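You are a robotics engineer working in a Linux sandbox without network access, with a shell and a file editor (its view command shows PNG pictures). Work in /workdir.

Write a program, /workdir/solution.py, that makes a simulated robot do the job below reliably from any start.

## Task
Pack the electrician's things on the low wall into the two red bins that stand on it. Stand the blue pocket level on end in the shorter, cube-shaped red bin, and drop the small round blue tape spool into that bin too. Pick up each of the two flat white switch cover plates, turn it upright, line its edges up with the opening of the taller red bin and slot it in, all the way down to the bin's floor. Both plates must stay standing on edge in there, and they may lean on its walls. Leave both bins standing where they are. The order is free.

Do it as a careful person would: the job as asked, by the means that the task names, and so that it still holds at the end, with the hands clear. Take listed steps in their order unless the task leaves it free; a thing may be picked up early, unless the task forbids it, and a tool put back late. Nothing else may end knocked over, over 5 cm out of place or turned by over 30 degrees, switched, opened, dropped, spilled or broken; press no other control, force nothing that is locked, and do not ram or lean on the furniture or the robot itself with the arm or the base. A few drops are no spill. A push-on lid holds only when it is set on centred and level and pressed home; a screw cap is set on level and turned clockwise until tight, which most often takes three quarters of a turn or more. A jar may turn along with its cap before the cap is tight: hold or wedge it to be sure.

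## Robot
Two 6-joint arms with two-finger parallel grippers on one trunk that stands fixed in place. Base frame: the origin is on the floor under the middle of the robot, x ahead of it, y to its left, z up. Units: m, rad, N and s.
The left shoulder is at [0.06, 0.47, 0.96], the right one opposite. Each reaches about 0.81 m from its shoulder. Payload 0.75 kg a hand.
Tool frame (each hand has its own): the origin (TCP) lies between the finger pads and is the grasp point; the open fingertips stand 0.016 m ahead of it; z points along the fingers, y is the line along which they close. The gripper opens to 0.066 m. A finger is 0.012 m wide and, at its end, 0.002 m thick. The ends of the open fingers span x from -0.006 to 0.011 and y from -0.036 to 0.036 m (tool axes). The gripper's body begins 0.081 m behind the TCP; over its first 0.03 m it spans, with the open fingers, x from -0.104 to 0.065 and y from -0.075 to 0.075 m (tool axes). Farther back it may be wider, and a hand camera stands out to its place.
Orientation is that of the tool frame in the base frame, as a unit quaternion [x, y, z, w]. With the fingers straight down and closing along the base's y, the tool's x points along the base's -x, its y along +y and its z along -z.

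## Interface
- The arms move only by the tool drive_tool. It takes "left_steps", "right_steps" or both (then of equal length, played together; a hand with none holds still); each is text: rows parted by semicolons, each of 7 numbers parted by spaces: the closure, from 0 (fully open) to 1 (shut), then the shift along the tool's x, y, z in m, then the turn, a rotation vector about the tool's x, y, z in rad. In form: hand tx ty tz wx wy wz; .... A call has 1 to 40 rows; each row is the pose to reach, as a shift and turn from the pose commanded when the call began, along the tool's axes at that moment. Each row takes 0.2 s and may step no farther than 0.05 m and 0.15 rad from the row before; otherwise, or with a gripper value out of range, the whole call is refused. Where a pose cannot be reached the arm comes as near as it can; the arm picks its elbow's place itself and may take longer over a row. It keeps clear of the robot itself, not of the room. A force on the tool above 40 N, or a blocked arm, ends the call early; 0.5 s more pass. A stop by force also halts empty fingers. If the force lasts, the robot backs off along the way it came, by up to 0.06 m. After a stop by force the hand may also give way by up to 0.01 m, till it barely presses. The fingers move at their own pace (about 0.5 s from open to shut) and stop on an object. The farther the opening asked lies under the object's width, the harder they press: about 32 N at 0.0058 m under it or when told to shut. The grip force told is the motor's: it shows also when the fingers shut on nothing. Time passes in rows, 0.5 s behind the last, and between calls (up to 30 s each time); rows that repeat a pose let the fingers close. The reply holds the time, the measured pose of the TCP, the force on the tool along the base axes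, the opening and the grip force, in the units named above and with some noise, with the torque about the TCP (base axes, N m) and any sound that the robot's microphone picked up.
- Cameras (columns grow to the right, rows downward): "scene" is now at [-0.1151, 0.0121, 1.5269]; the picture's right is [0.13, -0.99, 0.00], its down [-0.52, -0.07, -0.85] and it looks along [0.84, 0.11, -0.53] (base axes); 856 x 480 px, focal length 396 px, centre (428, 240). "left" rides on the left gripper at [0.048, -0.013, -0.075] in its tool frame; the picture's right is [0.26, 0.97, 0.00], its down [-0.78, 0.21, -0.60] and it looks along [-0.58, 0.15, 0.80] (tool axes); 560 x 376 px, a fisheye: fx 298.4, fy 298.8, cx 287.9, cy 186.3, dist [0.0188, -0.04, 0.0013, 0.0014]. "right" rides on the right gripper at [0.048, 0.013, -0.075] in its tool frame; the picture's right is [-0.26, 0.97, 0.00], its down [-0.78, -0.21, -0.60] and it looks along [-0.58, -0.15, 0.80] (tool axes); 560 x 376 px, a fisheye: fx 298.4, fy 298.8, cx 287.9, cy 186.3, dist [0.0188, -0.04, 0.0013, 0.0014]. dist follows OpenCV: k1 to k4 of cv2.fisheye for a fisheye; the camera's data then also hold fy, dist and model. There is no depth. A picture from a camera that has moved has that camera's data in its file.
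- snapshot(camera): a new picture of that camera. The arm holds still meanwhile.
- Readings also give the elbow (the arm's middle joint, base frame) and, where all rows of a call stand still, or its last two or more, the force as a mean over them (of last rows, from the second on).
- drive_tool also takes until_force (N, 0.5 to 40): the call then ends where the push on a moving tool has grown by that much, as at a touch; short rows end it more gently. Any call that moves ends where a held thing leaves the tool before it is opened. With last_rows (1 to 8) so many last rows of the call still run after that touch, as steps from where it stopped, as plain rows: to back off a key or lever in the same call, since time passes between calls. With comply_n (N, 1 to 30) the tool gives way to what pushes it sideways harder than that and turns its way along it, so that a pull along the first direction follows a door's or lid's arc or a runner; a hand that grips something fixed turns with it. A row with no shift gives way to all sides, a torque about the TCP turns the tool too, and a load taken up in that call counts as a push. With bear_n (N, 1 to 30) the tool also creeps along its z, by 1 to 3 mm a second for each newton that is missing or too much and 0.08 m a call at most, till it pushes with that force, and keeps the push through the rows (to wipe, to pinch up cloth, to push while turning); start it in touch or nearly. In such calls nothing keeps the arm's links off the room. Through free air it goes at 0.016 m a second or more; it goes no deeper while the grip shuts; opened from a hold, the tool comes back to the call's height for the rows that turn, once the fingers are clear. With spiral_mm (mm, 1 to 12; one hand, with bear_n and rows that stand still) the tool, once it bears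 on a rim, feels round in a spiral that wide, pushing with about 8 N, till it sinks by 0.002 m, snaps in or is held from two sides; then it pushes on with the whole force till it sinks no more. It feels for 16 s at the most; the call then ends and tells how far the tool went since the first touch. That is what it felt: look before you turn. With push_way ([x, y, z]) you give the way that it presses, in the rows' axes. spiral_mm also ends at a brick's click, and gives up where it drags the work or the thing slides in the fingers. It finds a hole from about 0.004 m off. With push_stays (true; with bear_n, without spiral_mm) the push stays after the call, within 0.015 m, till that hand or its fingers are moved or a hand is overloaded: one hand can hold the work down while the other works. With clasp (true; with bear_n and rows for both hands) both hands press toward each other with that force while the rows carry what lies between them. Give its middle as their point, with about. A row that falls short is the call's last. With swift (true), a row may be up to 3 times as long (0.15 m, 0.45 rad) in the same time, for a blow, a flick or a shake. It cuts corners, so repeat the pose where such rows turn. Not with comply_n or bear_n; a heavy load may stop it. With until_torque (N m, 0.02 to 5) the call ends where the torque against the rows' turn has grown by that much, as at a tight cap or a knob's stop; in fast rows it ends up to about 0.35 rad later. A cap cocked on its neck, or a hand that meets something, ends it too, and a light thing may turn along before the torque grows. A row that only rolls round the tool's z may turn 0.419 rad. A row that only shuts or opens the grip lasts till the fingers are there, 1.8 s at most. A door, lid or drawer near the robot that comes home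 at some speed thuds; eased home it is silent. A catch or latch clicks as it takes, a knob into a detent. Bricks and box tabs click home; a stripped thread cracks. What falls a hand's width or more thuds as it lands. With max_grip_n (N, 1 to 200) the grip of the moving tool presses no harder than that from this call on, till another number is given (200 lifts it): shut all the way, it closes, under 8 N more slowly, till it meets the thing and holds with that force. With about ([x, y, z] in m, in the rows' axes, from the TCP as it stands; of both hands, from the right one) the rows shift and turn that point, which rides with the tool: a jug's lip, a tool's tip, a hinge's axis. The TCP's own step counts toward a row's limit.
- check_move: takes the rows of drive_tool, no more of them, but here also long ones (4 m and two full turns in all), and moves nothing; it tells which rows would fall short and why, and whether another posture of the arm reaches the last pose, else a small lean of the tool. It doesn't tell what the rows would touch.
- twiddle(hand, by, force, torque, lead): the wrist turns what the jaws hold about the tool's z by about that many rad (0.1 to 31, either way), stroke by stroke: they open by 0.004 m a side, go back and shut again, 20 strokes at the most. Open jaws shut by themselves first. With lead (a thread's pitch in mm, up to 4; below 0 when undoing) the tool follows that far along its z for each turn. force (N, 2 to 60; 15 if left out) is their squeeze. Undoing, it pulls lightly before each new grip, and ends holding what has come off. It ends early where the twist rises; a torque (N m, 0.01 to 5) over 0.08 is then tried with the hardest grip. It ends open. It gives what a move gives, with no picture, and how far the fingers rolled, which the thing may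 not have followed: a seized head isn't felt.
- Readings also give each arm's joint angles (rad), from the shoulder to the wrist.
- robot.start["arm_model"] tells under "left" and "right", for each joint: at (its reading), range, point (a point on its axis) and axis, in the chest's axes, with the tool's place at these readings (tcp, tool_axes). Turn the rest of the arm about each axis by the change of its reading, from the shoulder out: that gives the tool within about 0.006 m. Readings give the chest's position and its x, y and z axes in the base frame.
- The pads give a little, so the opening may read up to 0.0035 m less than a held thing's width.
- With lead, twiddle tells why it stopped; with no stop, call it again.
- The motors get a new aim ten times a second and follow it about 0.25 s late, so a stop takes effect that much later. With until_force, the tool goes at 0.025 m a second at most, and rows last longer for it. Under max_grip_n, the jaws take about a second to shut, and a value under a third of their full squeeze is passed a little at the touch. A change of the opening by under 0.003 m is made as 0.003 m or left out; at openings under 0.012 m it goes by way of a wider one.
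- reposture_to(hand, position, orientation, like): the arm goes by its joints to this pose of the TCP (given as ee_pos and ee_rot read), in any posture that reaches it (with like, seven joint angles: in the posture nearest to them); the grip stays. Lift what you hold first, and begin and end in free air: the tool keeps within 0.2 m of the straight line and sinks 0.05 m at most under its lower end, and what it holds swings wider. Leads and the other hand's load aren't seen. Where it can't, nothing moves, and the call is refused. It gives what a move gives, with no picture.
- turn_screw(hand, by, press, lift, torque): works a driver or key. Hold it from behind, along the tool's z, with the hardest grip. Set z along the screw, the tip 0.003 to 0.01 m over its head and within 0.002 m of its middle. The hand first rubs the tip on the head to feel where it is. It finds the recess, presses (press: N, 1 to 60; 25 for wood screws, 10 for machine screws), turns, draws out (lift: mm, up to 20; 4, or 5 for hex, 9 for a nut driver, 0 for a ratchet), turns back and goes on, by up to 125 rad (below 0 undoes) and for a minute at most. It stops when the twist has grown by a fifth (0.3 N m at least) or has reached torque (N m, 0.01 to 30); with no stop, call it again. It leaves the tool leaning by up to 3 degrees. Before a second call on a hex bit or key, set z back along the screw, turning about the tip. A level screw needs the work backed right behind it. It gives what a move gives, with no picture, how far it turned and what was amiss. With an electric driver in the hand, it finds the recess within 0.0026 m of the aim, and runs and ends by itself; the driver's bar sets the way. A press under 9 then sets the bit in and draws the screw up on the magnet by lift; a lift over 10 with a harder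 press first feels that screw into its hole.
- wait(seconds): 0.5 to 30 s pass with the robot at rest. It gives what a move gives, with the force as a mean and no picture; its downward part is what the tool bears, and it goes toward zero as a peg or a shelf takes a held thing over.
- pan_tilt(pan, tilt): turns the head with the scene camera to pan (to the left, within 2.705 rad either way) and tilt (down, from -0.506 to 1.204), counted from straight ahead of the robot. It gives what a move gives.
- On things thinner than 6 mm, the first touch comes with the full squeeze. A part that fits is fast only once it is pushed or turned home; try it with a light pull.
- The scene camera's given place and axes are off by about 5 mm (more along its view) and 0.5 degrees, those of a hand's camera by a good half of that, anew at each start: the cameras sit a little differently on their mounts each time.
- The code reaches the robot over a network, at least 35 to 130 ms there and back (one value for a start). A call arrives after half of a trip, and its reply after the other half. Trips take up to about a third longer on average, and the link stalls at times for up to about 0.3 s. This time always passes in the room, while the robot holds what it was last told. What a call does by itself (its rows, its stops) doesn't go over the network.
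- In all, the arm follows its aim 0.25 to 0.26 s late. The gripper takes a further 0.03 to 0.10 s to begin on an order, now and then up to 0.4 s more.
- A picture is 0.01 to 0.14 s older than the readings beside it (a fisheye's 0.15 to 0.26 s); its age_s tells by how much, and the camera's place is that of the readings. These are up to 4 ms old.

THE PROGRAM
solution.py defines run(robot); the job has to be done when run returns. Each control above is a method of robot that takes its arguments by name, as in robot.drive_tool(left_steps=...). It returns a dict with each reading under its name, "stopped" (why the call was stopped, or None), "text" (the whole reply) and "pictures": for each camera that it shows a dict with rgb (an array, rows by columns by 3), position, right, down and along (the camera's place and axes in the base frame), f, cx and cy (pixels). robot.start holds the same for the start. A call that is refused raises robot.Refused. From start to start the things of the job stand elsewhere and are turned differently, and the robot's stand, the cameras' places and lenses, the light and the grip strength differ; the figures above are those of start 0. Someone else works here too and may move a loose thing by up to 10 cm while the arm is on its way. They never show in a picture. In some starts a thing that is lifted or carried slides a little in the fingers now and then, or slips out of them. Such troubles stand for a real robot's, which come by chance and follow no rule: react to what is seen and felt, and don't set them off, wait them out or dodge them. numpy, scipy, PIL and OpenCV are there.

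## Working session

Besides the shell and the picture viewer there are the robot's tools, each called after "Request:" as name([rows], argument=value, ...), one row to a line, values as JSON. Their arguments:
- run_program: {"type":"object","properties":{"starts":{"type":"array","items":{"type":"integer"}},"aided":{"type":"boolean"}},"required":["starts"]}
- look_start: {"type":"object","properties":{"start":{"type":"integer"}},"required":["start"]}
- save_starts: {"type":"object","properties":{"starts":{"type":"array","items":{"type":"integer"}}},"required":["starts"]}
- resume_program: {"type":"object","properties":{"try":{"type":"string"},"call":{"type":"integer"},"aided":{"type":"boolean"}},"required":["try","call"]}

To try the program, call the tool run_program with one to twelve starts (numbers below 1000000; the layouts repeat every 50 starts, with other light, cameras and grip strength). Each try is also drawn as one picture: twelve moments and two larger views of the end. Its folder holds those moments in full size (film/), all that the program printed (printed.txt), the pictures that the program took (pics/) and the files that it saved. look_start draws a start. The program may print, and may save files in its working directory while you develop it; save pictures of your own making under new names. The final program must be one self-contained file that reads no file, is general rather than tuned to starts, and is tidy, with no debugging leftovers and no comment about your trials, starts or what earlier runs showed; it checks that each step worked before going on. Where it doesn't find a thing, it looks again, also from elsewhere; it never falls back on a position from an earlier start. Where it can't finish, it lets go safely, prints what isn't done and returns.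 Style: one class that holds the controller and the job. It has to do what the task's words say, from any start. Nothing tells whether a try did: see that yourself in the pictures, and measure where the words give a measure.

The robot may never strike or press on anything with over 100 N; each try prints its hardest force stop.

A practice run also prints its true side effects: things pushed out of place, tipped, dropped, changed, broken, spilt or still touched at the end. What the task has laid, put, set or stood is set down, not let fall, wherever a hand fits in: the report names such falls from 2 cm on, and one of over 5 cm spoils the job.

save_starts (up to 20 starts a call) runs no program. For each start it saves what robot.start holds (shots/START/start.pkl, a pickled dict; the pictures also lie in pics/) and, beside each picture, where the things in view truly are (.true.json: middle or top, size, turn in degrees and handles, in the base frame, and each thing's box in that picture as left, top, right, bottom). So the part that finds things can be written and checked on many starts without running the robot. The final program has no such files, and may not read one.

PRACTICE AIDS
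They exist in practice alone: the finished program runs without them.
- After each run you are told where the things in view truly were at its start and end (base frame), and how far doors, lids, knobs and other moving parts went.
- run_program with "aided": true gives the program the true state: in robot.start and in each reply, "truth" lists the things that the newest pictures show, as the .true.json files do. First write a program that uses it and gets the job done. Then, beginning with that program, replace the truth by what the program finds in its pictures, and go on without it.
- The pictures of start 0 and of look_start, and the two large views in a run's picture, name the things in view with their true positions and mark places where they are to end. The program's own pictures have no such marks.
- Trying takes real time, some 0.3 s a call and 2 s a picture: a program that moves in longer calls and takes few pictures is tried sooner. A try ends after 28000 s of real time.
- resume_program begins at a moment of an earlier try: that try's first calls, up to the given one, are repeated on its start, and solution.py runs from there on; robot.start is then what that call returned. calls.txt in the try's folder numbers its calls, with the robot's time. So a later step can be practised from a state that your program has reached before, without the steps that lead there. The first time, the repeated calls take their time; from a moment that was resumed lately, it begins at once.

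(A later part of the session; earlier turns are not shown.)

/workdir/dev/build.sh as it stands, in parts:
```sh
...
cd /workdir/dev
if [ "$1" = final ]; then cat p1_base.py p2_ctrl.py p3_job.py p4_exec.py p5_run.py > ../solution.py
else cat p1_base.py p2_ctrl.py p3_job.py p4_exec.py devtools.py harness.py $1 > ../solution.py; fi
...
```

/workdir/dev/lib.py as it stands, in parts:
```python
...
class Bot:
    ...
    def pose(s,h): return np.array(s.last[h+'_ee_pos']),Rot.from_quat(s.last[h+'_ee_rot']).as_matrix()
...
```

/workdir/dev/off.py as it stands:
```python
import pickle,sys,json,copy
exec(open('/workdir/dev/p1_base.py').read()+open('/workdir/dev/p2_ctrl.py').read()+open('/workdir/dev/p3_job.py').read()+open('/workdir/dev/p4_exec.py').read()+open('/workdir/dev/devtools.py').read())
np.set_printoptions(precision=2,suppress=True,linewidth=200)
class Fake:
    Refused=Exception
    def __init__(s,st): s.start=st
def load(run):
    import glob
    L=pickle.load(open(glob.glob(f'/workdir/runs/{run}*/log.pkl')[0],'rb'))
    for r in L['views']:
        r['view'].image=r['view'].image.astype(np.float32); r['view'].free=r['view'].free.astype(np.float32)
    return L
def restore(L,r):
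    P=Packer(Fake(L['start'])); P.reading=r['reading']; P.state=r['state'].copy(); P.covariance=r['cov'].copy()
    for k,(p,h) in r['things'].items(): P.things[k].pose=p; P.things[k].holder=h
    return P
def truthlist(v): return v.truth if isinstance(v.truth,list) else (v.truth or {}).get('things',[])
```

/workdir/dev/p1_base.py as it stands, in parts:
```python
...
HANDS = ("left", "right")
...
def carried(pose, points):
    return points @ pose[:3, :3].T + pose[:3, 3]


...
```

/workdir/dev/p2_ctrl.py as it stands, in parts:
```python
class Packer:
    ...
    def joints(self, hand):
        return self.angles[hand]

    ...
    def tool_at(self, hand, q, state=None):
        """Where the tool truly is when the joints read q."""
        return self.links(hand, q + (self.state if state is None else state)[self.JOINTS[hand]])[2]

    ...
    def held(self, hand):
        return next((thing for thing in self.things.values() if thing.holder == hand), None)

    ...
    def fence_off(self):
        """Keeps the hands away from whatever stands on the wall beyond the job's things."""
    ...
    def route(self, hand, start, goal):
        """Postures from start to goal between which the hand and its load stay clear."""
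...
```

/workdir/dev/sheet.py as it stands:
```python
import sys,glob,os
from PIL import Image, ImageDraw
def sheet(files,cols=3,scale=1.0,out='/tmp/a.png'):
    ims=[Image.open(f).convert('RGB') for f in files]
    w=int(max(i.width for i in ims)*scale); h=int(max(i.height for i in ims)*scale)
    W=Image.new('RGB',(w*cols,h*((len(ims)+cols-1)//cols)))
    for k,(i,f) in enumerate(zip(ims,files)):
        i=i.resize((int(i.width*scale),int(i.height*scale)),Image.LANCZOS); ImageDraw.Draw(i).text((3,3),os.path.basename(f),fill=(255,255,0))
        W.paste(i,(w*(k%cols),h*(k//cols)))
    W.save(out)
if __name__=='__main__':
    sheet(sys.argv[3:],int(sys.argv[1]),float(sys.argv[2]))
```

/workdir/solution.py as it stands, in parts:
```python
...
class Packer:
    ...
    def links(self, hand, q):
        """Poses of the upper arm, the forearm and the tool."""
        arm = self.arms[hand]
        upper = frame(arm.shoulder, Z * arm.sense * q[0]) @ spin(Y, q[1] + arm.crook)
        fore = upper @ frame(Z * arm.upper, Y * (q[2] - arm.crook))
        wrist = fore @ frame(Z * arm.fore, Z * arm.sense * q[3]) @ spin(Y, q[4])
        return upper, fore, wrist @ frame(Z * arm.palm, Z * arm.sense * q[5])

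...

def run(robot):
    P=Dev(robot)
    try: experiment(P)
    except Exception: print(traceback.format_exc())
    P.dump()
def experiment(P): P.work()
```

View /workdir/runs/012_start2/film.png

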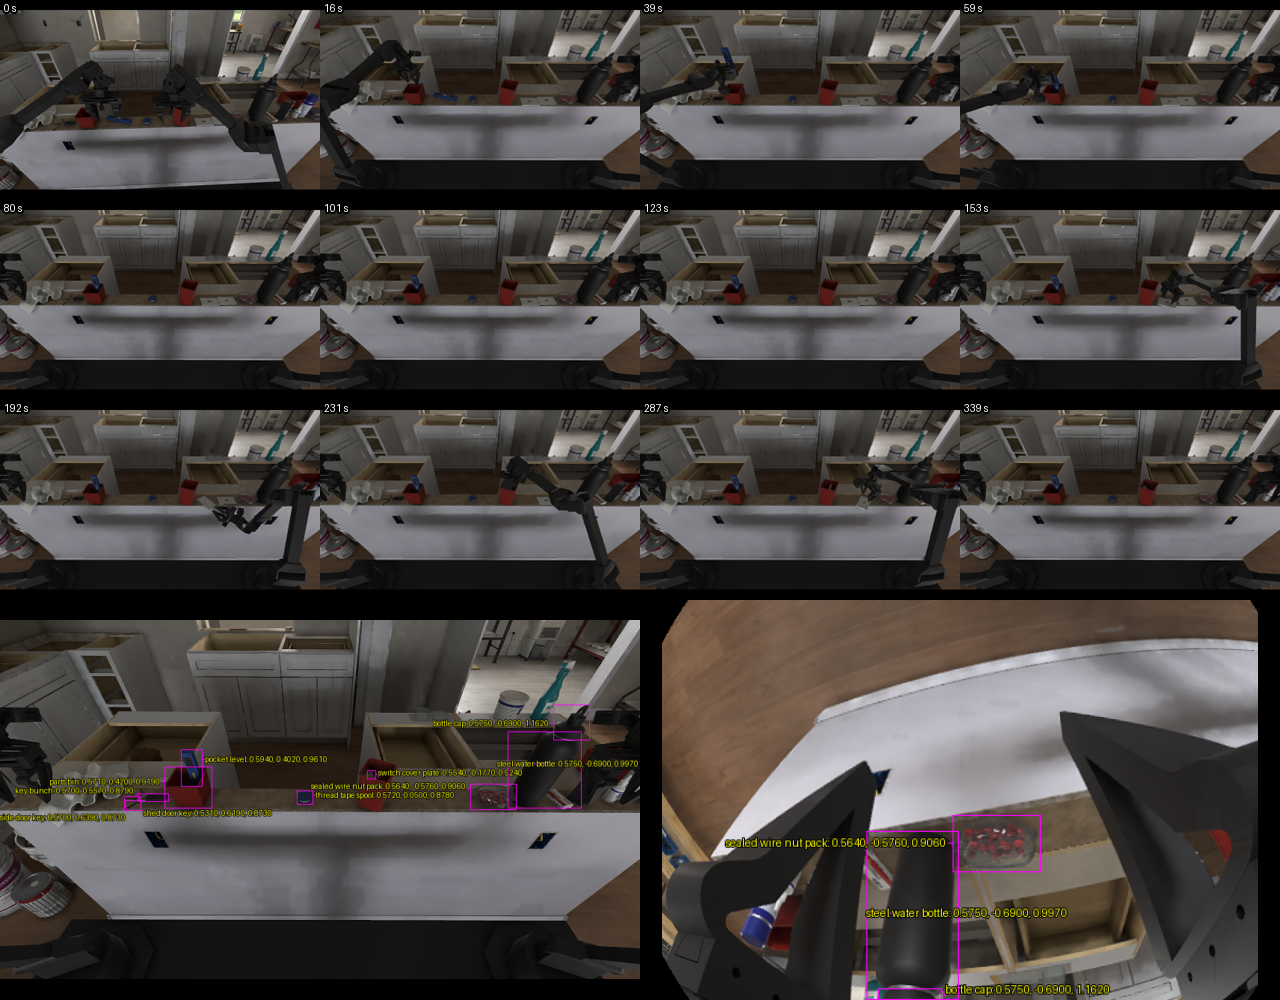

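```bash
cd /workdir/runs/012_start2; cut -c1-210 printed.txt | head -130
```

```text
 v03 c11 scene sur 4 wall 0.97/44; tall 0.81/64; cube 0.95/55 (-2,1,0,0°); leve 0.75/48 (-1,1,-0,-0°); spoo 0.64/24 (-0,1,0,0°); firs 0.96/32 (-2,-1,-0,0°); seco 0.65/40 (-2,-1,-0,-0°);
 v04 c14 left sur 4 wall 0.99/44; cube 0.91/131 (-2,1,0,-0°); leve 0.88/56 (-1,-0,-0,-0°);
 v05 c17 left sur 1 cube 0.96/157 (-2,0,0,0°); leve 0.99/89 (-1,-1,-0,-0°);
  PLAN level 0.7s ('cl 0.0118', array([ 0.63,  0.75,  0.8 , -0.34,  1.43,  1.99]), '')
 v06 c20 left sur 2 cube 0.89/120 (-0,-0,0,0°); leve 0.59/152 (17,56,-0,0°);
   c21 left at [0.5681 0.1917 0.9224] err [-1.1  0.4 -0.6] 0.5° F [-20.0, 14.4, -3.0] gap 0.0659
 v07 c23 left sur 1 cube 0.83/97 (-0,-0,0,0°); leve 0.56/146 (18,57,-0,0°);
   c24 left at [0.5732 0.1972 0.8976] err [-0.9 -0.4  0.5] 0.5° F [-27.2, 18.6, -3.4] gap 0.0659
 v08 c26 left sur 1 cube 0.79/85 (-0,0,0,0°); leve 0.56/141 (18,56,-0,0°);
   c27 gap 0.000 -> 0.0322
   c28 left at [0.5731 0.1972 0.9303] err [-0.6  0.3 -2.8] 0.4° F [30.1, -20.4, 2.7] gap 0.0322
 v09 c30 left sur 0 cube 0.84/45 (-0,0,0,0°); leve 0.51/86 (19,57,-1,-1°);
  PLAN cube bin 0.0s ('cl 0.0165', array([ 0.23, -0.02,  1.95,  1.03, -0.25,  2.17]), '')
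 v10 c36 left sur 0 cube 0.99/34 (-0,0,0,0°); leve 0.50/85 (-1,1,-59,41°);
 v11 c38 scene sur 1 wall 0.96/43; tall 0.83/64; cube 0.94/37 (-0,0,0,0°); leve 0.23/24 (-1,2,-59,41°); spoo 0.64/24 (2,-1,0,0°); firs 0.96/32 (-0,-3,-0,0°); seco 0.65/40 (-1,-3,-0,-0°);
   c39 left at [0.5791 0.4003 1.1075] err [-0.4  1.3  1.2] 0.4° F [16.5, -3.3, 0.0] gap 0.0322
   c40 left at [0.5791 0.4011 1.0672] err [-0.4  2.1  0.9] 0.6° F [1.7, 0.2, 6.0] gap 0.0322
 v12 c42 left sur 0 cube 0.99/34 (-0,0,0,0°); leve 0.48/89 (1,1,-59,83°);
   c43 left at [0.5801 0.4005 1.0271] err [0.9 1.3 0.9] 0.3° F [3.2, -0.6, 4.8] gap 0.0322
 v13 c45 left sur 0 leve 0.48/88 (1,1,-59,3°);
   c46 left at [0.5795 0.3999 0.9972] err [0.3 0.7 1. ] 0.4° F [2.3, -1.0, 6.4] gap 0.0322
   c47 gap 0.052 -> 0.0512
   c48 left at [0.521  0.3992 1.0124] err [ 0.1 -0.1  2.1] 0.2° F [13.7, -2.5, -3.5] gap 0.0512
 v14 c50 left sur 3 wall 0.99/18; cube 0.77/97 (-1,-0,0,0°); leve 0.61/144 (2,-1,-0,41°);
  PLAN spool 0.0s ('cl 0.0115', array([ 0.71,  0.69,  1.03, -0.04,  0.89,  0.03]), '')
   c51 gap 0.066 -> 0.0659
 v15 c56 left sur 2 wall 0.99/16; spoo 0.89/103 (0,-1,0,0°);
   c57 left at [0.5572 0.0586 0.9129] err [-0.4  1.5  0.5] 0.1° F [-19.0, 15.3, -1.6] gap 0.0659
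 v16 c59 left sur 2 wall 0.99/16; spoo 0.88/122 (-0,-0,0,0°);
   c60 left at [0.5655 0.0508 0.8929] err [-0.2  0.3  0.1] 0.2° F [-20.9, 17.2, 0.1] gap 0.0659
 v17 c62 left sur 1 wall 0.99/15; spoo 0.86/130 (-1,0,0,0°);
   c63 gap 0.000 -> 0.0403
   c64 gap 0.066 -> 0.0659
Setback: the fingers didn't close on the spool
   c65 left at [0.5491 0.0675 0.937 ] err [0.9 2.2 0.9] 0.2° F [18.2, -14.7, -2.0] gap 0.0659
 v18 c71 scene sur 2 wall 0.96/44; tall 0.82/64; cube 0.87/49 (-1,-0,0,0°); leve 0.81/28 (1,0,-1,45°); spoo 0.60/24 (2,-0,0,0°); firs 0.97/32 (-0,-3,-0,0°); seco 0.65/40 (-1,-3,-0,-0°);
  PLAN spool 0.0s ('cl 0.0115', array([ 0.7 ,  0.69,  1.02, -0.04,  0.89,  0.03]), '')
 v19 c75 left sur 1 wall 1.00/16; spoo 0.90/103 (0,0,0,0°);
   c76 left at [0.559  0.0598 0.9123] err [ 0.2  1.9 -0. ] 0.5° F [-19.8, 16.2, -0.5] gap 0.0659
 v20 c78 left sur 1 wall 1.00/15; spoo 0.88/122 (-0,1,0,0°);
   c79 left at [0.5679 0.053  0.8928] err [ 1.   1.9 -0. ] 0.2° F [-19.0, 15.8, -0.1] gap 0.0659
 v21 c81 left sur 1 wall 0.99/14; spoo 0.84/125 (-0,1,0,0°);
   c82 gap 0.000 -> 0.0403
   c83 gap 0.066 -> 0.0659
Setback: the fingers didn't close on the spool
   c84 left at [0.5512 0.0683 0.9363] err [1.8 2.  0.2] 0.4° F [21.7, -16.5, -1.4] gap 0.0659
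 v22 c90 scene sur 1 wall 0.96/44; tall 0.82/64; cube 0.88/49 (-1,0,0,0°); leve 0.82/28 (1,1,-1,52°); spoo 0.70/24 (3,-0,0,0°); firs 0.97/32 (-0,-4,-0,0°); seco 0.67/40 (-1,-3,-0,-0°);
  PLAN spool 0.0s ('cl 0.0115', array([ 0.7 ,  0.7 ,  1.01, -0.04,  0.89,  0.03]), '')
 v23 c94 left sur 4 wall 0.99/16; spoo 0.90/104 (1,0,0,0°);
   c95 left at [0.5613 0.0596 0.9133] err [ 0.4 -0.   0.9] 0.4° F [-20.6, 18.0, -2.3] gap 0.0659
 v24 c97 left sur 1 wall 0.99/15; spoo 0.89/123 (-0,0,0,0°);
   c98 left at [0.5669 0.0532 0.8926] err [-2.1  0.3 -0.2] 0.2° F [-19.5, 16.6, -0.3] gap 0.0659
 v25 c100 left sur 1 wall 0.98/15; spoo 0.89/127 (-0,1,0,0°);
   c101 gap 0.000 -> 0.0402
   c102 gap 0.066 -> 0.0659
Setback: the fingers didn't close on the spool
   c103 left at [0.5524 0.0662 0.9374] err [-0.2 -2.   1.2] 0.5° F [20.3, -18.0, -1.5] gap 0.0659
 v26 c109 scene sur 1 wall 0.96/44; tall 0.81/64; cube 0.90/49 (-1,0,0,0°); leve 0.84/28 (1,1,-1,60°); spoo 0.58/24 (-0,-0,0,0°); firs 0.98/32 (-0,-4,-0,0°); seco 0.65/40 (-1,-3,-0,-0°);
 v27 c112 right sur 6 wall 0.98/58; tall 0.91/95 (-1,-2,0,-0°); firs 0.89/85 (-1,-5,-0,0°); seco 0.96/108 (-1,-3,-0,-0°);
 v28 c115 right sur 2 tall 0.90/116 (-0,-2,0,-0°); spoo 0.67/22 (-0,-0,0,0°); firs 0.99/24 (-1,-5,-0,0°); seco 0.97/103 (-1,-2,-0,-0°);
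  PLAN second plate 1.1s ('cl 0.0100', array([0.26, 0.57, 1.16, 0.04, 1.41, 0.63]), '')
 v29 c120 right sur 8 tall 0.96/27 (-0,-1,0,-0°); firs 0.96/42 (-0,-5,-0,0°); seco 0.99/109 (-0,-2,-0,-0°);
   c121 right at [ 0.5527 -0.333   0.9028] err [ 0.1 -0.5  1.3] 0.5° F [3.3, 0.7, 6.4] gap 0.0659
 v30 c123 right sur 0 tall 0.99/19 (-1,-1,0,-0°); firs 0.81/13 (-0,-5,-0,0°); seco 1.00/101 (-0,-1,-0,-0°);
   c124 right at [ 0.5527 -0.333   0.8936] err [ 0.  -0.5  4.1] 0.4° F [0.8, 0.6, 7.6] gap 0.0659
 v31 c126 right sur 3 tall 0.98/13 (-0,-1,0,-0°); firs 0.82/12 (-0,-5,-0,0°); seco 0.99/99 (0,-1,-0,-0°);
   c127 right at [ 0.5449 -0.3196  0.8939] err [0.7 0.2 4.4] 0.5° F [21.0, 6.2, 1.8] gap 0.0659
   c128 right at [ 0.5423 -0.3202  0.932 ] err [-1.9 -0.4 -1.5] 0.4° F [0.2, -1.6, -8.6] gap 0.0659
 v32 c130 right sur 2 firs 0.78/84 (-0,-5,-0,0°); seco 1.00/108 (1,-1,-0,-0°);
  PLAN second plate 0.5s ('cl 0.0103', array([0.29, 0.56, 1.18, 0.05, 1.41, 1.37]), '')
 v33 c133 right sur 1 firs 0.76/122 (-0,-5,-0,-0°); seco 1.00/108 (1,-1,-0,-0°);
   c134 right at [ 0.5406 -0.3134  0.9033] err [-0.5  1.4  1.8] 0.4° F [3.2, 0.0, 4.9] gap 0.0659
 v34 c136 right sur 3 firs 0.70/122 (-0,-6,-0,0°); seco 0.99/95 (0,-1,-0,-0°);
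   c137 right at [ 0.5407 -0.3128  0.8932] err [-0.2  1.8  3.7] 0.5° F [7.4, 2.8, 11.6] gap 0.0659
 v35 c139 right sur 3 firs 0.71/121 (-0,-7,-0,0°); seco 0.99/89 (-0,-1,-0,-0°);
   c140 right at [ 0.5382 -0.3121  0.8935] err [0.2 1.4 4. ] 0.7° F [15.5, 5.0, -0.2] gap 0.0659
   c141 right at [ 0.5369 -0.3123  0.933 ] err [-1.1  1.2 -0.5] 0.3° F [0.2, -0.9, -8.3] gap 0.0659
 v36 c143 right sur 2 firs 0.78/74 (-0,-7,-0,0°); seco 1.00/103 (0,-1,-0,-0°);
  PLAN second plate 0.3s ('cl 0.0103', array([ 0.21,  0.63,  1.08,  0.29,  1.55, -2.  ]), '')
 v37 c148 right sur 7 tall 0.75/48 (-0,-1,0,-1°); seco 0.96/100 (-0,-1,-0,0°);
   c149 right at [ 0.5365 -0.3062  0.9052] err [ 0.9 -0.5  2.2] 0.2° F [3.7, -0.6, 6.5] gap 0.0659
 v38 c151 right sur 5 tall 0.74/40 (-0,-1,0,-1°); seco 0.81/101 (-1,-1,-0,0°);
   c152 right at [ 0.5359 -0.3061  0.8951] err [ 0.8 -0.4  4.1] 0.4° F [7.8, -0.3, 10.6] gap 0.0659
 v39 c154 right sur 4 tall 0.76/37 (-0,-1,0,-1°); seco 0.79/107 (-2,-1,-0,0°);
   c155 right at [ 0.5375 -0.3068  0.8956] err [0.8 0.3 4.5] 0.4° F [22.5, 5.4, 1.5] gap 0.0659
   c156 right at [ 0.535  -0.3086  0.9337] err [-1.6 -1.4 -1.3] 0.4° F [-1.2, 0.7, -8.4] gap 0.0659
 v40 c158 right sur 0 tall 0.82/54 (-0,-1,0,-1°); cube 0.00/15 (-1,0,1,0°); seco 0.95/99 (-1,-1,-0,1°);
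  PLAN second plate 0.0s ('cl 0.0095', array([-0.17,  0.44,  2.44, -0.91, -1.42,  1.79]), '')
   c159 gap 0.036 -> 0.0360
 v41 c165 right sur 3 wall 0.69/10; tall 0.91/78 (-1,-1,0,-1°); firs 0.62/75 (-1,-7,-0,0°); seco 0.75/76 (-0,-1,-0,1°);
   c166 right at [ 0.4745 -0.3515  0.8764] err [-0.1  0.4  0.6] 0.4° F [-9.2, -0.7, 7.8] gap 0.0360
 v42 c168 right sur 2 wall 0.74/21; tall 0.93/71 (-0,-0,0,-1°); firs 0.70/71 (-0,-7,-0,0°); seco 0.75/132 (0,-1,-0,1°);
   c169 right at [ 0.4894 -0.3371  0.8771] err [-0.1  0.2  1.3] 0.2° F [-10.1, -0.7, 8.2] gap 0.0360
 v43 c171 right sur 0 wall 0.75/19; tall 0.95/74 (0,-0,0,-1°); firs 0.51/54 (-0,-6,-0,0°); seco 0.75/154 (0,-1,-0,1°);
   c172 gap 0.000 -> 0.0043
   c173 right at [ 0.4888 -0.3364  0.9107] err [-1.   0.8 -0.8] 0.4° F [8.9, 0.4, -13.4] gap 0.0043
 v44 c175 right sur 3 wall 1.00/16; tall 0.96/70 (-0,-1,0,-1°); seco 0.78/44 (-0,1,-0,3°);
  PLAN tall bin 0.2s ('cl 0.0050', array([ 0.54,  0.36,  0.89, -0.1 ,  1.45, -2.13]), (0, 180, 0, -1, 0, 4, 0.001, 16))
Setback: the right arm refused a move: it found no way there; nothing moved
 v45 c180 scene sur 7 wall 0.98/41; tall 0.83/64 (0,-1,0,-0°); cube 0.88/49 (0,1,1,0°); leve 0.86/28 (2,1,-1,72°); spoo 0.64/24 (1,-0,1,0°); firs 0.95/27 (0,-6,-0,0°); seco 0.73/30 (3,-1,-1,1°);
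  PLAN tall bin 0.1s ('cl 0.0050', array([ 0.55,  0.35,  0.9 , -0.11,  1.44, -2.14]), (0, 180, 0, -1, 0, 4, 0.001, 16))
 v46 c189 right sur 6 tall 0.93/88 (1,-1,0,-0°); firs 0.95/20 (0,-5,-0,-0°); seco 0.83/44 (3,-3,2,-7°);
 v47 c191 scene sur 1 wall 0.98/42; tall 0.84/62 (0,-1,0,-0°); cube 0.91/49 (0,1,1,0°); leve 0.86/28 (2,2,-1,80°); spoo 0.65/24 (2,-0,1,0°); firs 0.96/37 (0,-5,-0,0°); seco 0.84/22 (3,-3,2,-7°);
   c192 right at [ 0.5274 -0.2134  1.137 ] err [-0.4  0.4 -1.3] 0.5° F [-5.4, -2.3, -0.6] gap 0.0043
   c193 right at [ 0.5334 -0.2095  1.1148] err [-0.5 -0.5  2.2] 0.5° F [0.3, -0.9, 4.4] gap 0.0043
 v48 c195 right sur 5 tall 0.93/90 (1,-1,0,-0°); firs 0.98/15 (0,-4,-0,0°); seco 0.97/43 (0,-2,2,-1°);
   c196 right at [ 0.5455 -0.2028  1.0824] err [ 0.3 -1.5  0.6] 0.4° F [-20.2, -13.5, -12.1] gap 0.0043
   c197 right at [ 0.5531 -0.1957  1.0516] err [ 0.3 -0.3  0.6] 0.4° F [-22.7, -14.8, -11.6] gap 0.0043
 v49 c199 right sur 2 tall 0.98/80 (0,-1,0,-0°); firs 0.98/10 (0,-4,-0,0°); seco 0.99/41 (4,1,0,-4°);
   c200 right at [ 0.5569 -0.1921  1.0225] err [-0.2 -0.4  0.5] 0.3° F [-24.6, -16.5, -11.1] gap 0.0043
   c201 right at [ 0.5596 -0.1898  0.9925] err [ 0.4 -0.8  0.5] 0.3° F [2.1, 1.6, 6.5] gap 0.0043
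   c202 gap 0.013 -> 0.0134
   c203 right at [ 0.5589 -0.1914  1.0425] err [-0.8 -1.8  0.7] 0.2° F [26.9, 16.2, 9.5] gap 0.0134
 v50 c205 right sur 1 tall 0.99/75 (1,-1,0,1°); firs 0.99/11 (1,-5,-0,0°); seco 0.48/31 (3,1,2,-10°);
   c206 gap 0.066 -> 0.0659
 v51 c209 right sur 6 tall 0.94/142 (1,-2,0,1°); cube 0.69/18 (1,0,1,0°); spoo 0.95/20 (1,0,1,0°); firs 0.92/47 (1,-4,-0,0°); seco 0.99/73 (3,1,3,-11°);
  PLAN first plate 1.7s ('cl 0.0097', array([0.04, 0.55, 1.19, 0.05, 1.41, 0.06]), '')
 v52 c213 right sur 8 firs 0.99/123 (2,-4,-0,0°);
   c214 right at [ 0.5645 -0.4385  0.9025] err [0.  0.2 1. ] 0.3° F [3.0, -0.3, 5.4] gap 0.0659
 v53 c216 right sur 0 firs 1.00/115 (1,-3,-0,0°);
   c217 right at [ 0.5646 -0.438   0.893 ] err [0.2 0.5 3.5] 0.4° F [6.3, -0.6, 9.5] gap 0.0659
 v54 c219 right sur 0 firs 1.00/113 (2,-3,-0,0°);
   c220 right at [ 0.5479 -0.4309  0.8933] err [2.  0.3 3.8] 0.5° F [19.9, 1.0, -0.4] gap 0.0659
   c221 right at [ 0.5457 -0.4304  0.9329] err [-0.1  0.8 -0.6] 0.4° F [-0.7, -0.2, -8.7] gap 0.0659
 v55 c223 right sur 1 wall 1.00/42; firs 1.00/128 (0,-3,-0,0°);
  PLAN first plate 0.8s ('cl 0.0103', array([ 0.04,  0.54,  1.2 ,  0.06,  1.4 , -0.71]), '')
 v56 c226 right sur 0 firs 0.99/124 (0,-3,-0,0°);
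   c227 right at [ 0.5609 -0.4427  0.9027] err [-0.5 -1.5  1.2] 0.5° F [-1.3, 0.5, 4.0] gap 0.0659
 v57 c229 right sur 0 firs 1.00/105 (0,-3,-0,0°);
   c230 right at [ 0.5622 -0.4425  0.8931] err [ 0.9 -1.4  3.6] 0.6° F [7.9, 1.4, 12.7] gap 0.0659
```

```bash
cd /workdir/runs/012_start2; python3 ../../dev/sheet.py 3 0.72 v06* v09* v13* v17* v43* v44* v46* v49* v51* v70* v72* v73*; grep -n "c63\|^63\|^64" calls.txt | cut -c1-300; python3 - <<'E'
import pickle
L=pickle.load(open('log.pkl','rb'))
for r in L['log']:
    if r['n'] in (27,47,63,202,285): print(r['n'],r['reply']['text'][:700],'\n')
E
```

```text
63:63 70.0 s drive_tool
64:64 72.3 s drive_tool
27 time_s: 30.7
left_ee_pos: [0.5751, 0.1944, 0.8998]
left_ee_rot: [-0.593, 0.789, 0.036, 0.155]
left_contact_force: [-3.8, 1.1, 3.1]
left_mean force: [-9.32, 5.68, 2.08]
left_wrist_torque: [0.07, 0.32, 0.14]
left_finger_gap: 0.0322
left_gripper_force: 26.7
left_joint angles: [0.599, 0.918, 0.0, 0.672, -0.318, 1.52, 1.897]
left_elbow: [0.2871, 0.3161, 1.0949]
right_ee_pos: [0.2683, -0.5498, 1.1604]
right_ee_rot: [-0.001, 1.0, 0.0, 0.003]
right_contact_force: [4.9, -2.0, 4.7]
right_mean force: [4.87, -2.66, 4.86]
right_wrist_torque: [0.09, 0.24, 0.01]
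right_finger_gap: 0.0659
right_gripper_force: 0.1
right_joint angles: [-0.368, -0.394, 0.0, 1.625, 0.002, 1.908, -0.37]
right_elbow: [0.0041, -0.4 

47 time_s: 52.9
left_ee_pos: [0.5782, 0.3877, 0.9994]
left_ee_rot: [0.776, -0.008, 0.631, 0.012]
left_contact_force: [0.9, 0.6, 1.9]
left_mean force: [-0.09, 0.02, 1.62]
left_wrist_torque: [-0.08, 0.33, -0.06]
left_finger_gap: 0.0512
left_gripper_force: 0.0
left_joint angles: [0.234, 0.18, 0.0, 2.142, 0.375, -0.572, 2.873]
left_elbow: [0.169, 0.4439, 1.2449]
right_ee_pos: [0.268, -0.5495, 1.1607]
right_ee_rot: [-0.001, 1.0, 0.0, 0.004]
right_contact_force: [2.5, -1.1, 1.2]
right_mean force: [2.32, -1.13, 1.22]
right_wrist_torque: [0.05, 0.06, -0.01]
right_finger_gap: 0.0659
right_gripper_force: 0.0
right_joint angles: [-0.367, -0.398, 0.0, 1.627, 0.002, 1.906, -0.37]
right_elbow: [0.0031, -0.44 

63 time_s: 70.0
left_ee_pos: [0.5661, 0.0469, 0.895]
left_ee_rot: [0.333, 0.904, -0.082, 0.254]
left_contact_force: [-5.1, 3.5, 2.2]
left_mean force: [-12.19, 9.8, 1.17]
left_wrist_torque: [0.3, 0.2, -0.02]
left_finger_gap: 0.0403
left_gripper_force: 26.8
left_joint angles: [0.702, 0.831, 0.0, 0.913, -0.024, 0.86, 0.005]
left_elbow: [0.2599, 0.3011, 1.1181]
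right_ee_pos: [0.2677, -0.5494, 1.1609]
right_ee_rot: [-0.002, 1.0, -0.001, 0.005]
right_contact_force: [1.4, 0.6, 1.2]
right_mean force: [1.28, -0.96, 0.76]
right_wrist_torque: [0.0, 0.0, 0.01]
right_finger_gap: 0.0659
right_gripper_force: 0.0
right_joint angles: [-0.367, -0.4, 0.0, 1.627, 0.002, 1.906, -0.37]
right_elbow: [0.0018, -0.4482, 

202 time_s: 231.2
left_ee_pos: [0.2661, 0.5539, 1.1615]
left_ee_rot: [-0.015, 1.0, 0.023, 0.002]
left_contact_force: [-0.2, -0.2, -0.1]
left_mean force: [0.77, 0.32, 0.04]
left_wrist_torque: [0.0, 0.01, -0.02]
left_finger_gap: 0.0659
left_gripper_force: 0.2
left_joint angles: [-0.349, -0.405, 0.0, 1.63, -0.044, 1.899, -0.335]
left_elbow: [0.0, 0.4479, 1.2589]
right_ee_pos: [0.5581, -0.1913, 0.9899]
right_ee_rot: [0.969, -0.224, 0.1, -0.002]
right_contact_force: [0.4, -1.4, 4.6]
right_mean force: [0.58, -0.08, 4.85]
right_wrist_torque: [-0.25, 0.27, -0.03]
right_finger_gap: 0.0134
right_gripper_force: 0.1
right_joint angles: [0.559, 0.73, 0.0, 0.7, -0.14, 1.566, -2.138]
right_elbow: [0.2671, -0.3 

285 time_s: 328.9
left_ee_pos: [0.2659, 0.5539, 1.1617]
left_ee_rot: [-0.015, 1.0, 0.023, 0.002]
left_contact_force: [-0.4, 0.2, -0.1]
left_mean force: [0.02, 0.14, -0.12]
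left_wrist_torque: [-0.01, 0.08, 0.0]
left_finger_gap: 0.0659
left_gripper_force: 0.1
left_joint angles: [-0.349, -0.407, 0.0, 1.63, -0.044, 1.899, -0.335]
left_elbow: [0.0, 0.4479, 1.2589]
right_ee_pos: [0.551, -0.2026, 1.0156]
right_ee_rot: [0.969, -0.227, 0.101, -0.007]
right_contact_force: [-12.7, -8.7, -4.0]
right_mean force: [-10.35, -6.37, -2.37]
right_wrist_torque: [0.05, -0.32, -0.01]
right_finger_gap: 0.0134
right_gripper_force: 0.0
right_joint angles: [0.545, 0.667, 0.0, 0.728, -0.131, 1.592, -2.15]
right_elbow: [0. 
```

View /tmp/a.png

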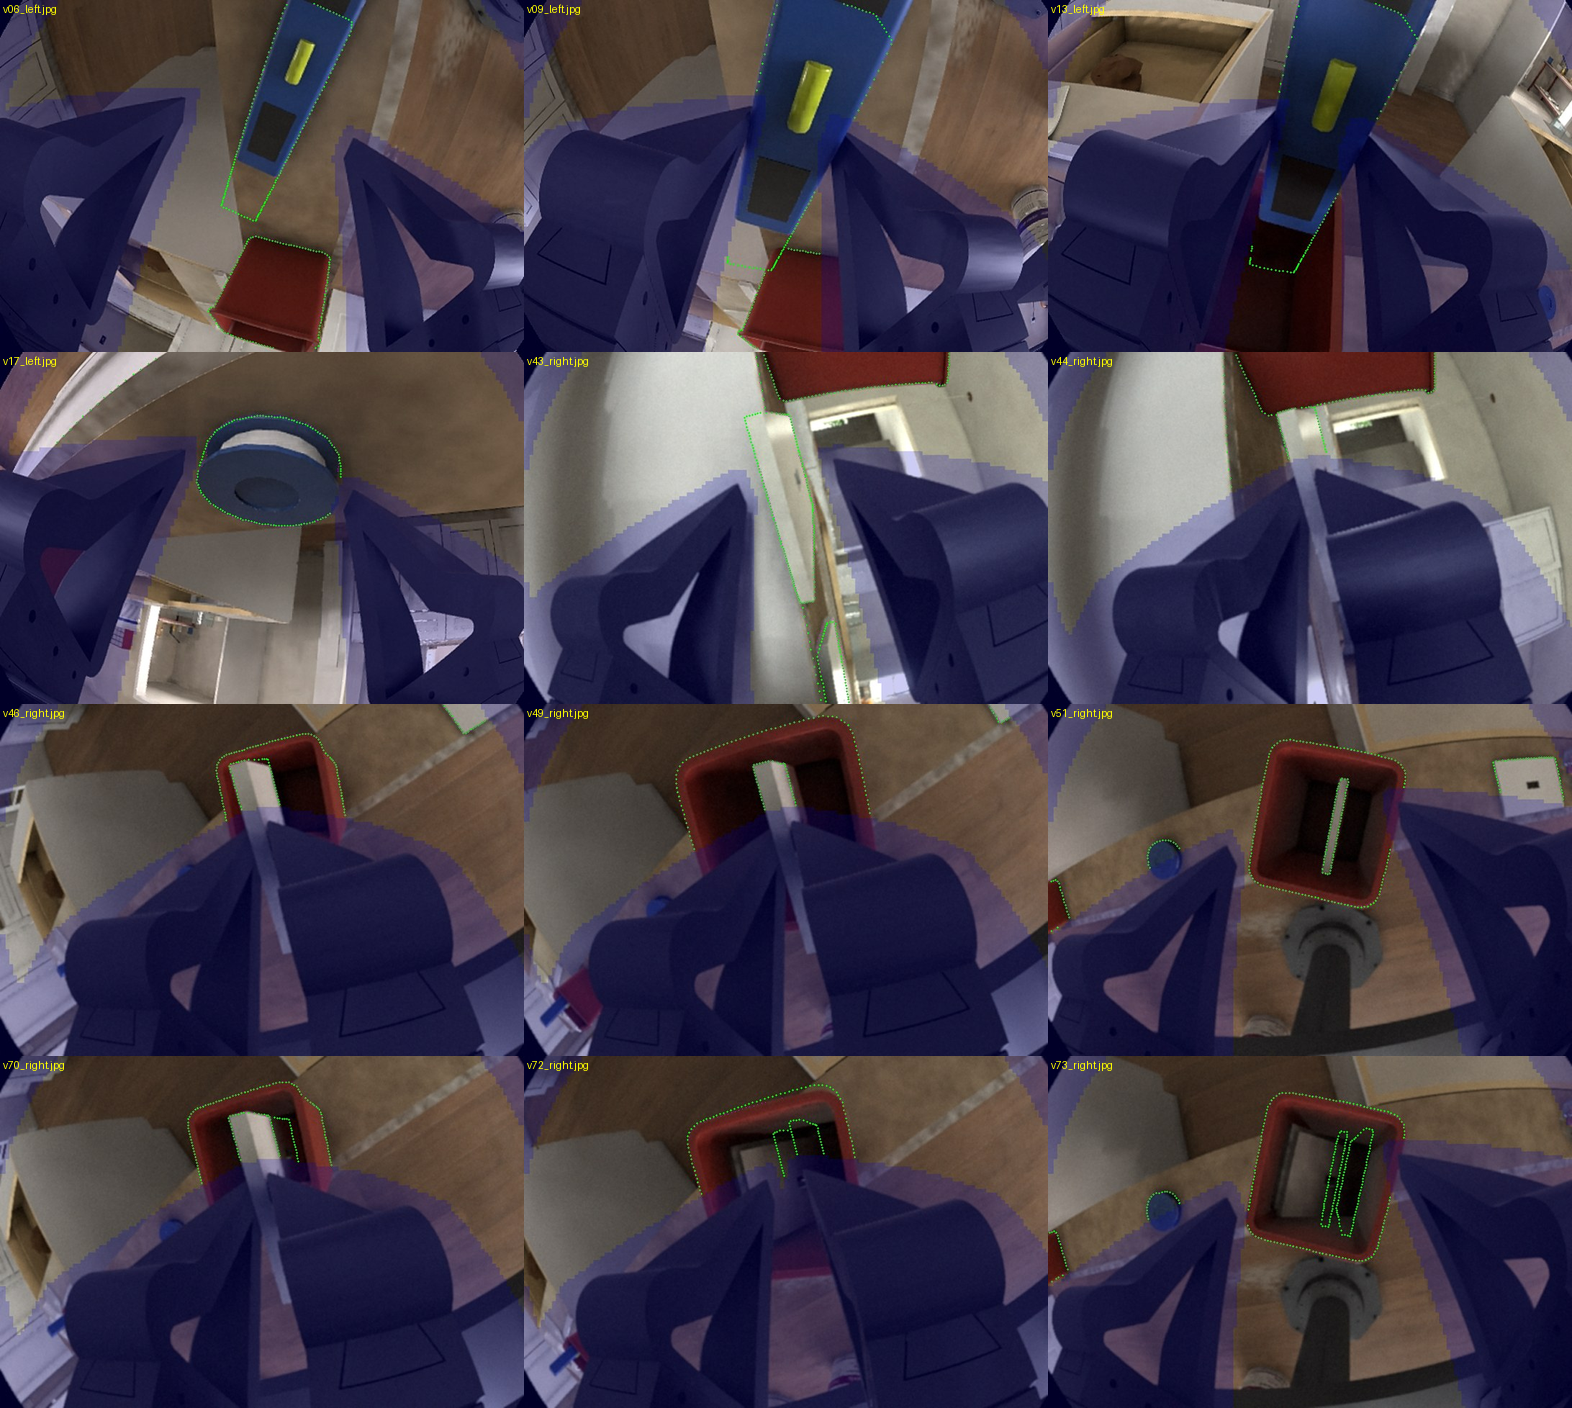

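```bash
cd /workdir/runs/012_start2; sed -n 172,190p calls.txt | cut -c1-200; python3 - <<'E'
import pickle,numpy as np
np.set_printoptions(precision=2,suppress=True,linewidth=200)
L=pickle.load(open('log.pkl','rb'))
for r in L['log']:
    if (172<=r['n']<=190 or 264<=r['n']<=272) and r['control']=='reposture_to': print(r['n'],np.array(r['args']['like']),np.array(r['args']['position']),np.array(r['reply']['right_joint angles']),r['reply']['time_s'])
E
cd /workdir/dev; cat > t14.py <<'E'
exec(open('off.py').read())
L=load('012'); r=[r for r in L['views'] if r['n']==44][0]; P=restore(L,r); P.angles={h:r['view'].joints[h] for h in HANDS}
h='right'; q0=[x for x in L['log'] if x['n']==174][0]['goal'][h]; P.arms[h].gap=0; P.fence_off()
print(q0)
for q in P.route(h,q0,np.array([ 0.54,  0.36,  0.89, -0.1 ,  1.45, -2.13])):
    print(q,carried(P.tool_at(h,q),P.held(h).pose[:3,3]),P.tool_at(h,q)[:3,3])
E
python3 t14.py
```

```text
172 197.5 s drive_tool
173 199.1 s drive_tool
174 200.2 s wait
175 200.2 s snapshot
176 203.5 s reposture_to
177 205.1 s reposture_to
178 206.3 s pan_tilt
179 207.3 s wait
180 207.4 s snapshot
181 209.1 s reposture_to
182 210.2 s reposture_to
183 211.4 s reposture_to
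184 212.5 s reposture_to
185 213.6 s reposture_to
186 214.7 s reposture_to
187 215.9 s reposture_to
188 217.0 s wait
189 217.0 s snapshot
190 218.3 s wait
176 [-0.05 -0.03  0.    2.55 -0.86 -1.17  2.04] [ 0.44 -0.35  1.03] [-0.05  0.    0.    2.54 -0.86 -1.18  2.04] 203.5
177 [ 0.1   0.12  0.    2.   -0.67 -0.44  0.98] [ 0.59 -0.36  1.06] [ 0.09  0.13  0.    2.02 -0.68 -0.45  0.99] 205.1
181 [ 0.17 -0.02  0.    1.99 -0.59 -0.18  0.54] [ 0.57 -0.36  1.09] [ 0.17  0.02  0.    2.01 -0.58 -0.18  0.53] 209.1
182 [ 0.25 -0.07  0.    1.94 -0.51  0.09  0.1 ] [ 0.56 -0.36  1.1 ] [ 0.24 -0.04  0.    1.96 -0.52  0.08  0.1 ] 210.2
183 [ 0.32 -0.09  0.    1.84 -0.43  0.36 -0.35] [ 0.54 -0.34  1.11] [ 0.31 -0.06  0.    1.85 -0.42  0.36 -0.36] 211.4
184 [ 0.38 -0.03  0.    1.69 -0.35  0.63 -0.8 ] [ 0.54 -0.32  1.11] [ 0.38 -0.03  0.    1.71 -0.35  0.63 -0.8 ] 212.5
185 [ 0.44  0.04  0.    1.48 -0.27  0.9  -1.25] [ 0.53 -0.29  1.13] [ 0.44  0.04  0.    1.5  -0.27  0.9  -1.24] 213.6
186 [ 0.49  0.17  0.    1.22 -0.19  1.17 -1.69] [ 0.53 -0.26  1.14] [ 0.49  0.17  0.    1.24 -0.19  1.16 -1.69] 214.7
187 [ 0.55  0.35  0.    0.89 -0.11  1.44 -2.14] [ 0.52 -0.21  1.14] [ 0.55  0.35  0.    0.91 -0.11  1.43 -2.13] 215.9
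267 [ 0.74  0.22  0.    2.16 -1.48  1.61  0.86] [ 0.43 -0.41  1.02] [ 0.73  0.26  0.    2.15 -1.48  1.61  0.85] 309.3
268 [ 0.67  0.16  0.    1.61 -0.8   1.54 -0.61] [ 0.45 -0.35  1.05] [ 0.67  0.18  0.    1.63 -0.8   1.53 -0.6 ] 311.2
269 [ 0.6   0.11  0.    1.08 -0.12  1.47 -2.07] [ 0.45 -0.23  1.19] [ 0.6   0.11  0.    1.09 -0.12  1.47 -2.06] 313.0
270 [ 0.52  0.31  0.    0.94 -0.08  1.43 -2.14] [ 0.52 -0.22  1.15] [ 0.52  0.3   0.    0.96 -0.08  1.43 -2.13] 314.1
[-0.05  0.49  2.33 -0.78 -1.35  1.81]
[ 0.03  0.14  2.4  -0.7  -1.    1.32] [ 0.54 -0.31  0.99] [ 0.49 -0.33  0.98]
[ 0.13 -0.03  2.38 -0.61 -0.65  0.83] [ 0.54 -0.31  1.01] [ 0.49 -0.33  1.01]
[ 0.23 -0.14  2.31 -0.53 -0.3   0.34] [ 0.54 -0.3   1.03] [ 0.49 -0.33  1.03]
[ 0.33 -0.18  2.17 -0.44  0.05 -0.16] [ 0.54 -0.29  1.04] [ 0.49 -0.32  1.05]
[ 0.42 -0.15  1.97 -0.36  0.4  -0.65] [ 0.54 -0.28  1.05] [ 0.5  -0.3   1.08]
[ 0.48 -0.05  1.69 -0.27  0.75 -1.14] [ 0.54 -0.26  1.06] [ 0.5  -0.28  1.1 ]
[ 0.51  0.12  1.34 -0.19  1.1  -1.64] [ 0.54 -0.23  1.07] [ 0.52 -0.25  1.12]
[ 0.54  0.36  0.89 -0.1   1.45 -2.13] [ 0.54 -0.2   1.08] [ 0.53 -0.21  1.14]
```

```bash
cd /workdir/dev; cat > t15.py <<'E'
exec(open('off.py').read())
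L=load('012'); r=[r for r in L['views'] if r['n']==44][0]; P=restore(L,r); h='right'
a=np.delete([x for x in L['log'] if x['n']==176][0]['args']['like'],2); b=np.delete([x for x in L['log'] if x['n']==177][0]['args']['like'],2)
out=[]
for k in (1,.8,.6,.4):
    q=b+(b-a)*k; T=P.links(h,q)[2]; print(q,T[:3,3])
    out.append(dict(hand=h,position=T[:3,3].tolist(),orientation=Rotation.from_matrix(T[:3,:3]).as_quat().tolist(),like=np.insert(q,2,0).tolist()))
T=P.links(h,b)[2]
back=dict(hand=h,position=T[:3,3].tolist(),orientation=Rotation.from_matrix(T[:3,:3]).as_quat().tolist(),like=np.insert(b,2,0).tolist())
open('../solution.py','w').write('''
def run(robot):
    for a in %r:
        try:
            r=robot.reposture_to(**a); print('ok',a['like'],r['right_joint angles']); robot.reposture_to(**%r)
        except robot.Refused as e: print('refused',a['like'],e)
'''%(out,back))
for s in np.linspace(0,1,6): print(P.links(h,b+(b-a)*s)[2][:3,3])
E
python3 t15.py
```

```text
[ 0.25  0.28  1.45 -0.47  0.29 -0.08] [ 0.66 -0.34  1.1 ]
[ 0.22  0.25  1.56 -0.51  0.14  0.13] [ 0.66 -0.35  1.09]
[ 0.19  0.22  1.67 -0.55 -0.    0.34] [ 0.65 -0.36  1.08]
[ 0.16  0.19  1.78 -0.59 -0.15  0.55] [ 0.63 -0.36  1.07]
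[ 0.59 -0.36  1.06]
[ 0.61 -0.36  1.06]
[ 0.63 -0.36  1.07]
[ 0.65 -0.36  1.08]
[ 0.66 -0.35  1.09]
[ 0.66 -0.34  1.1 ]
```

Request:
resume_program(try="012_start2", call=177)

```text
start 2: the program ran to its end; ended at 213 s after 7 calls; force stops 0; side effects: switch cover is still touched; picture: runs/013_start2/film.png
truly, at the start (base frame, m): pocket level middle [0.589, 0.236, 0.883], turned -106.0 degrees; thread tape spool middle [0.569, 0.048, 0.878], turned 177.0 degrees; switch cover plate middle [0.55, -0.33, 0.875], turned -90.0 degrees; switch cover plate middle [0.56, -0.447, 0.875], turned -90.0 degrees; tall parts bin middle [0.561, -0.18, 0.939], turned -25.0 degrees; parts bin middle [0.57, 0.42, 0.919], turned -90.0 degrees
truly, at the end (base frame, m): pocket level middle [0.594, 0.402, 0.961], turned -25.0 degrees; thread tape spool middle [0.572, 0.05, 0.878], turned 176.0 degrees; switch cover plate middle [0.646, -0.331, 1.033], turned -162.0 degrees; switch cover plate middle [0.56, -0.447, 0.875], turned -90.0 degrees; tall parts bin middle [0.561, -0.18, 0.939], turned -25.0 degrees; sealed wire nut pack middle [0.564, -0.576, 0.906], turned -100.0 degrees; steel water bottle middle [0.575, -0.69, 0.997], turned -90.0 degrees; bottle cap middle [0.575, -0.69, 1.162], turned -90.0 degrees; shed door key middle [0.531, 0.619, 0.873], turned to -0.0 degrees (shut -22.0, open 22.0); key bunch middle [0.57, 0.557, 0.879], turned -90.0 degrees; parts bin middle [0.571, 0.42, 0.919], turned -90.0 degrees; side door key middle [0.57, 0.639, 0.873], turned to 0.0 degrees (shut -22.0, open 22.0)
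truly, parts that move: shed door key turns from -22 (shut) to 22 (open) degrees: -0 at the start, -0 to -0 on the way, -0 at the end; side door key turns from -22 (shut) to 22 (open) degrees: 0 at the start, 0 to 0 on the way, 0 at the end; front door key turns from -22 (shut) to 22 (open) degrees: 0 at the start, 0 to 0 on the way, 0 at the end
refused [0.25159426295017534, 0.27807304639921593, 0.0, 1.452263835783878, -0.47138300785745635, 0.29066952552350056, -0.08429185532623606] it found no way there; nothing moved
ok [0.22100567544986255, 0.2472034638989581, 0.0, 1.5617210307108722, -0.5101911888172816, 0.14456323638491875, 0.12852695159297212] [0.216, 0.253, 0.0, 1.578, -0.471, 0.14, 0.084]
ok [0.19041708794954976, 0.21633388139870025, 0.0, 1.6711782256378664, -0.548999369777107, -0.00154305275366301, 0.3413457585121804] [0.187, 0.222, 0.0, 1.688, -0.634, -0.007, 0.431]
ok [0.15982850044923702, 0.1854642988984424, 0.0, 1.7806354205648605, -0.5878075507369321, -0.14764934189224482, 0.5541645654313885] [0.157, 0.19, 0.0, 1.799, -0.564, -0.155, 0.529]
```

```bash
cd /workdir/runs/012_start2; python3 ../../dev/sheet.py 2 1.0 v64* v65* v66* v67* v38* v69*
```

```text
(no output)
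```

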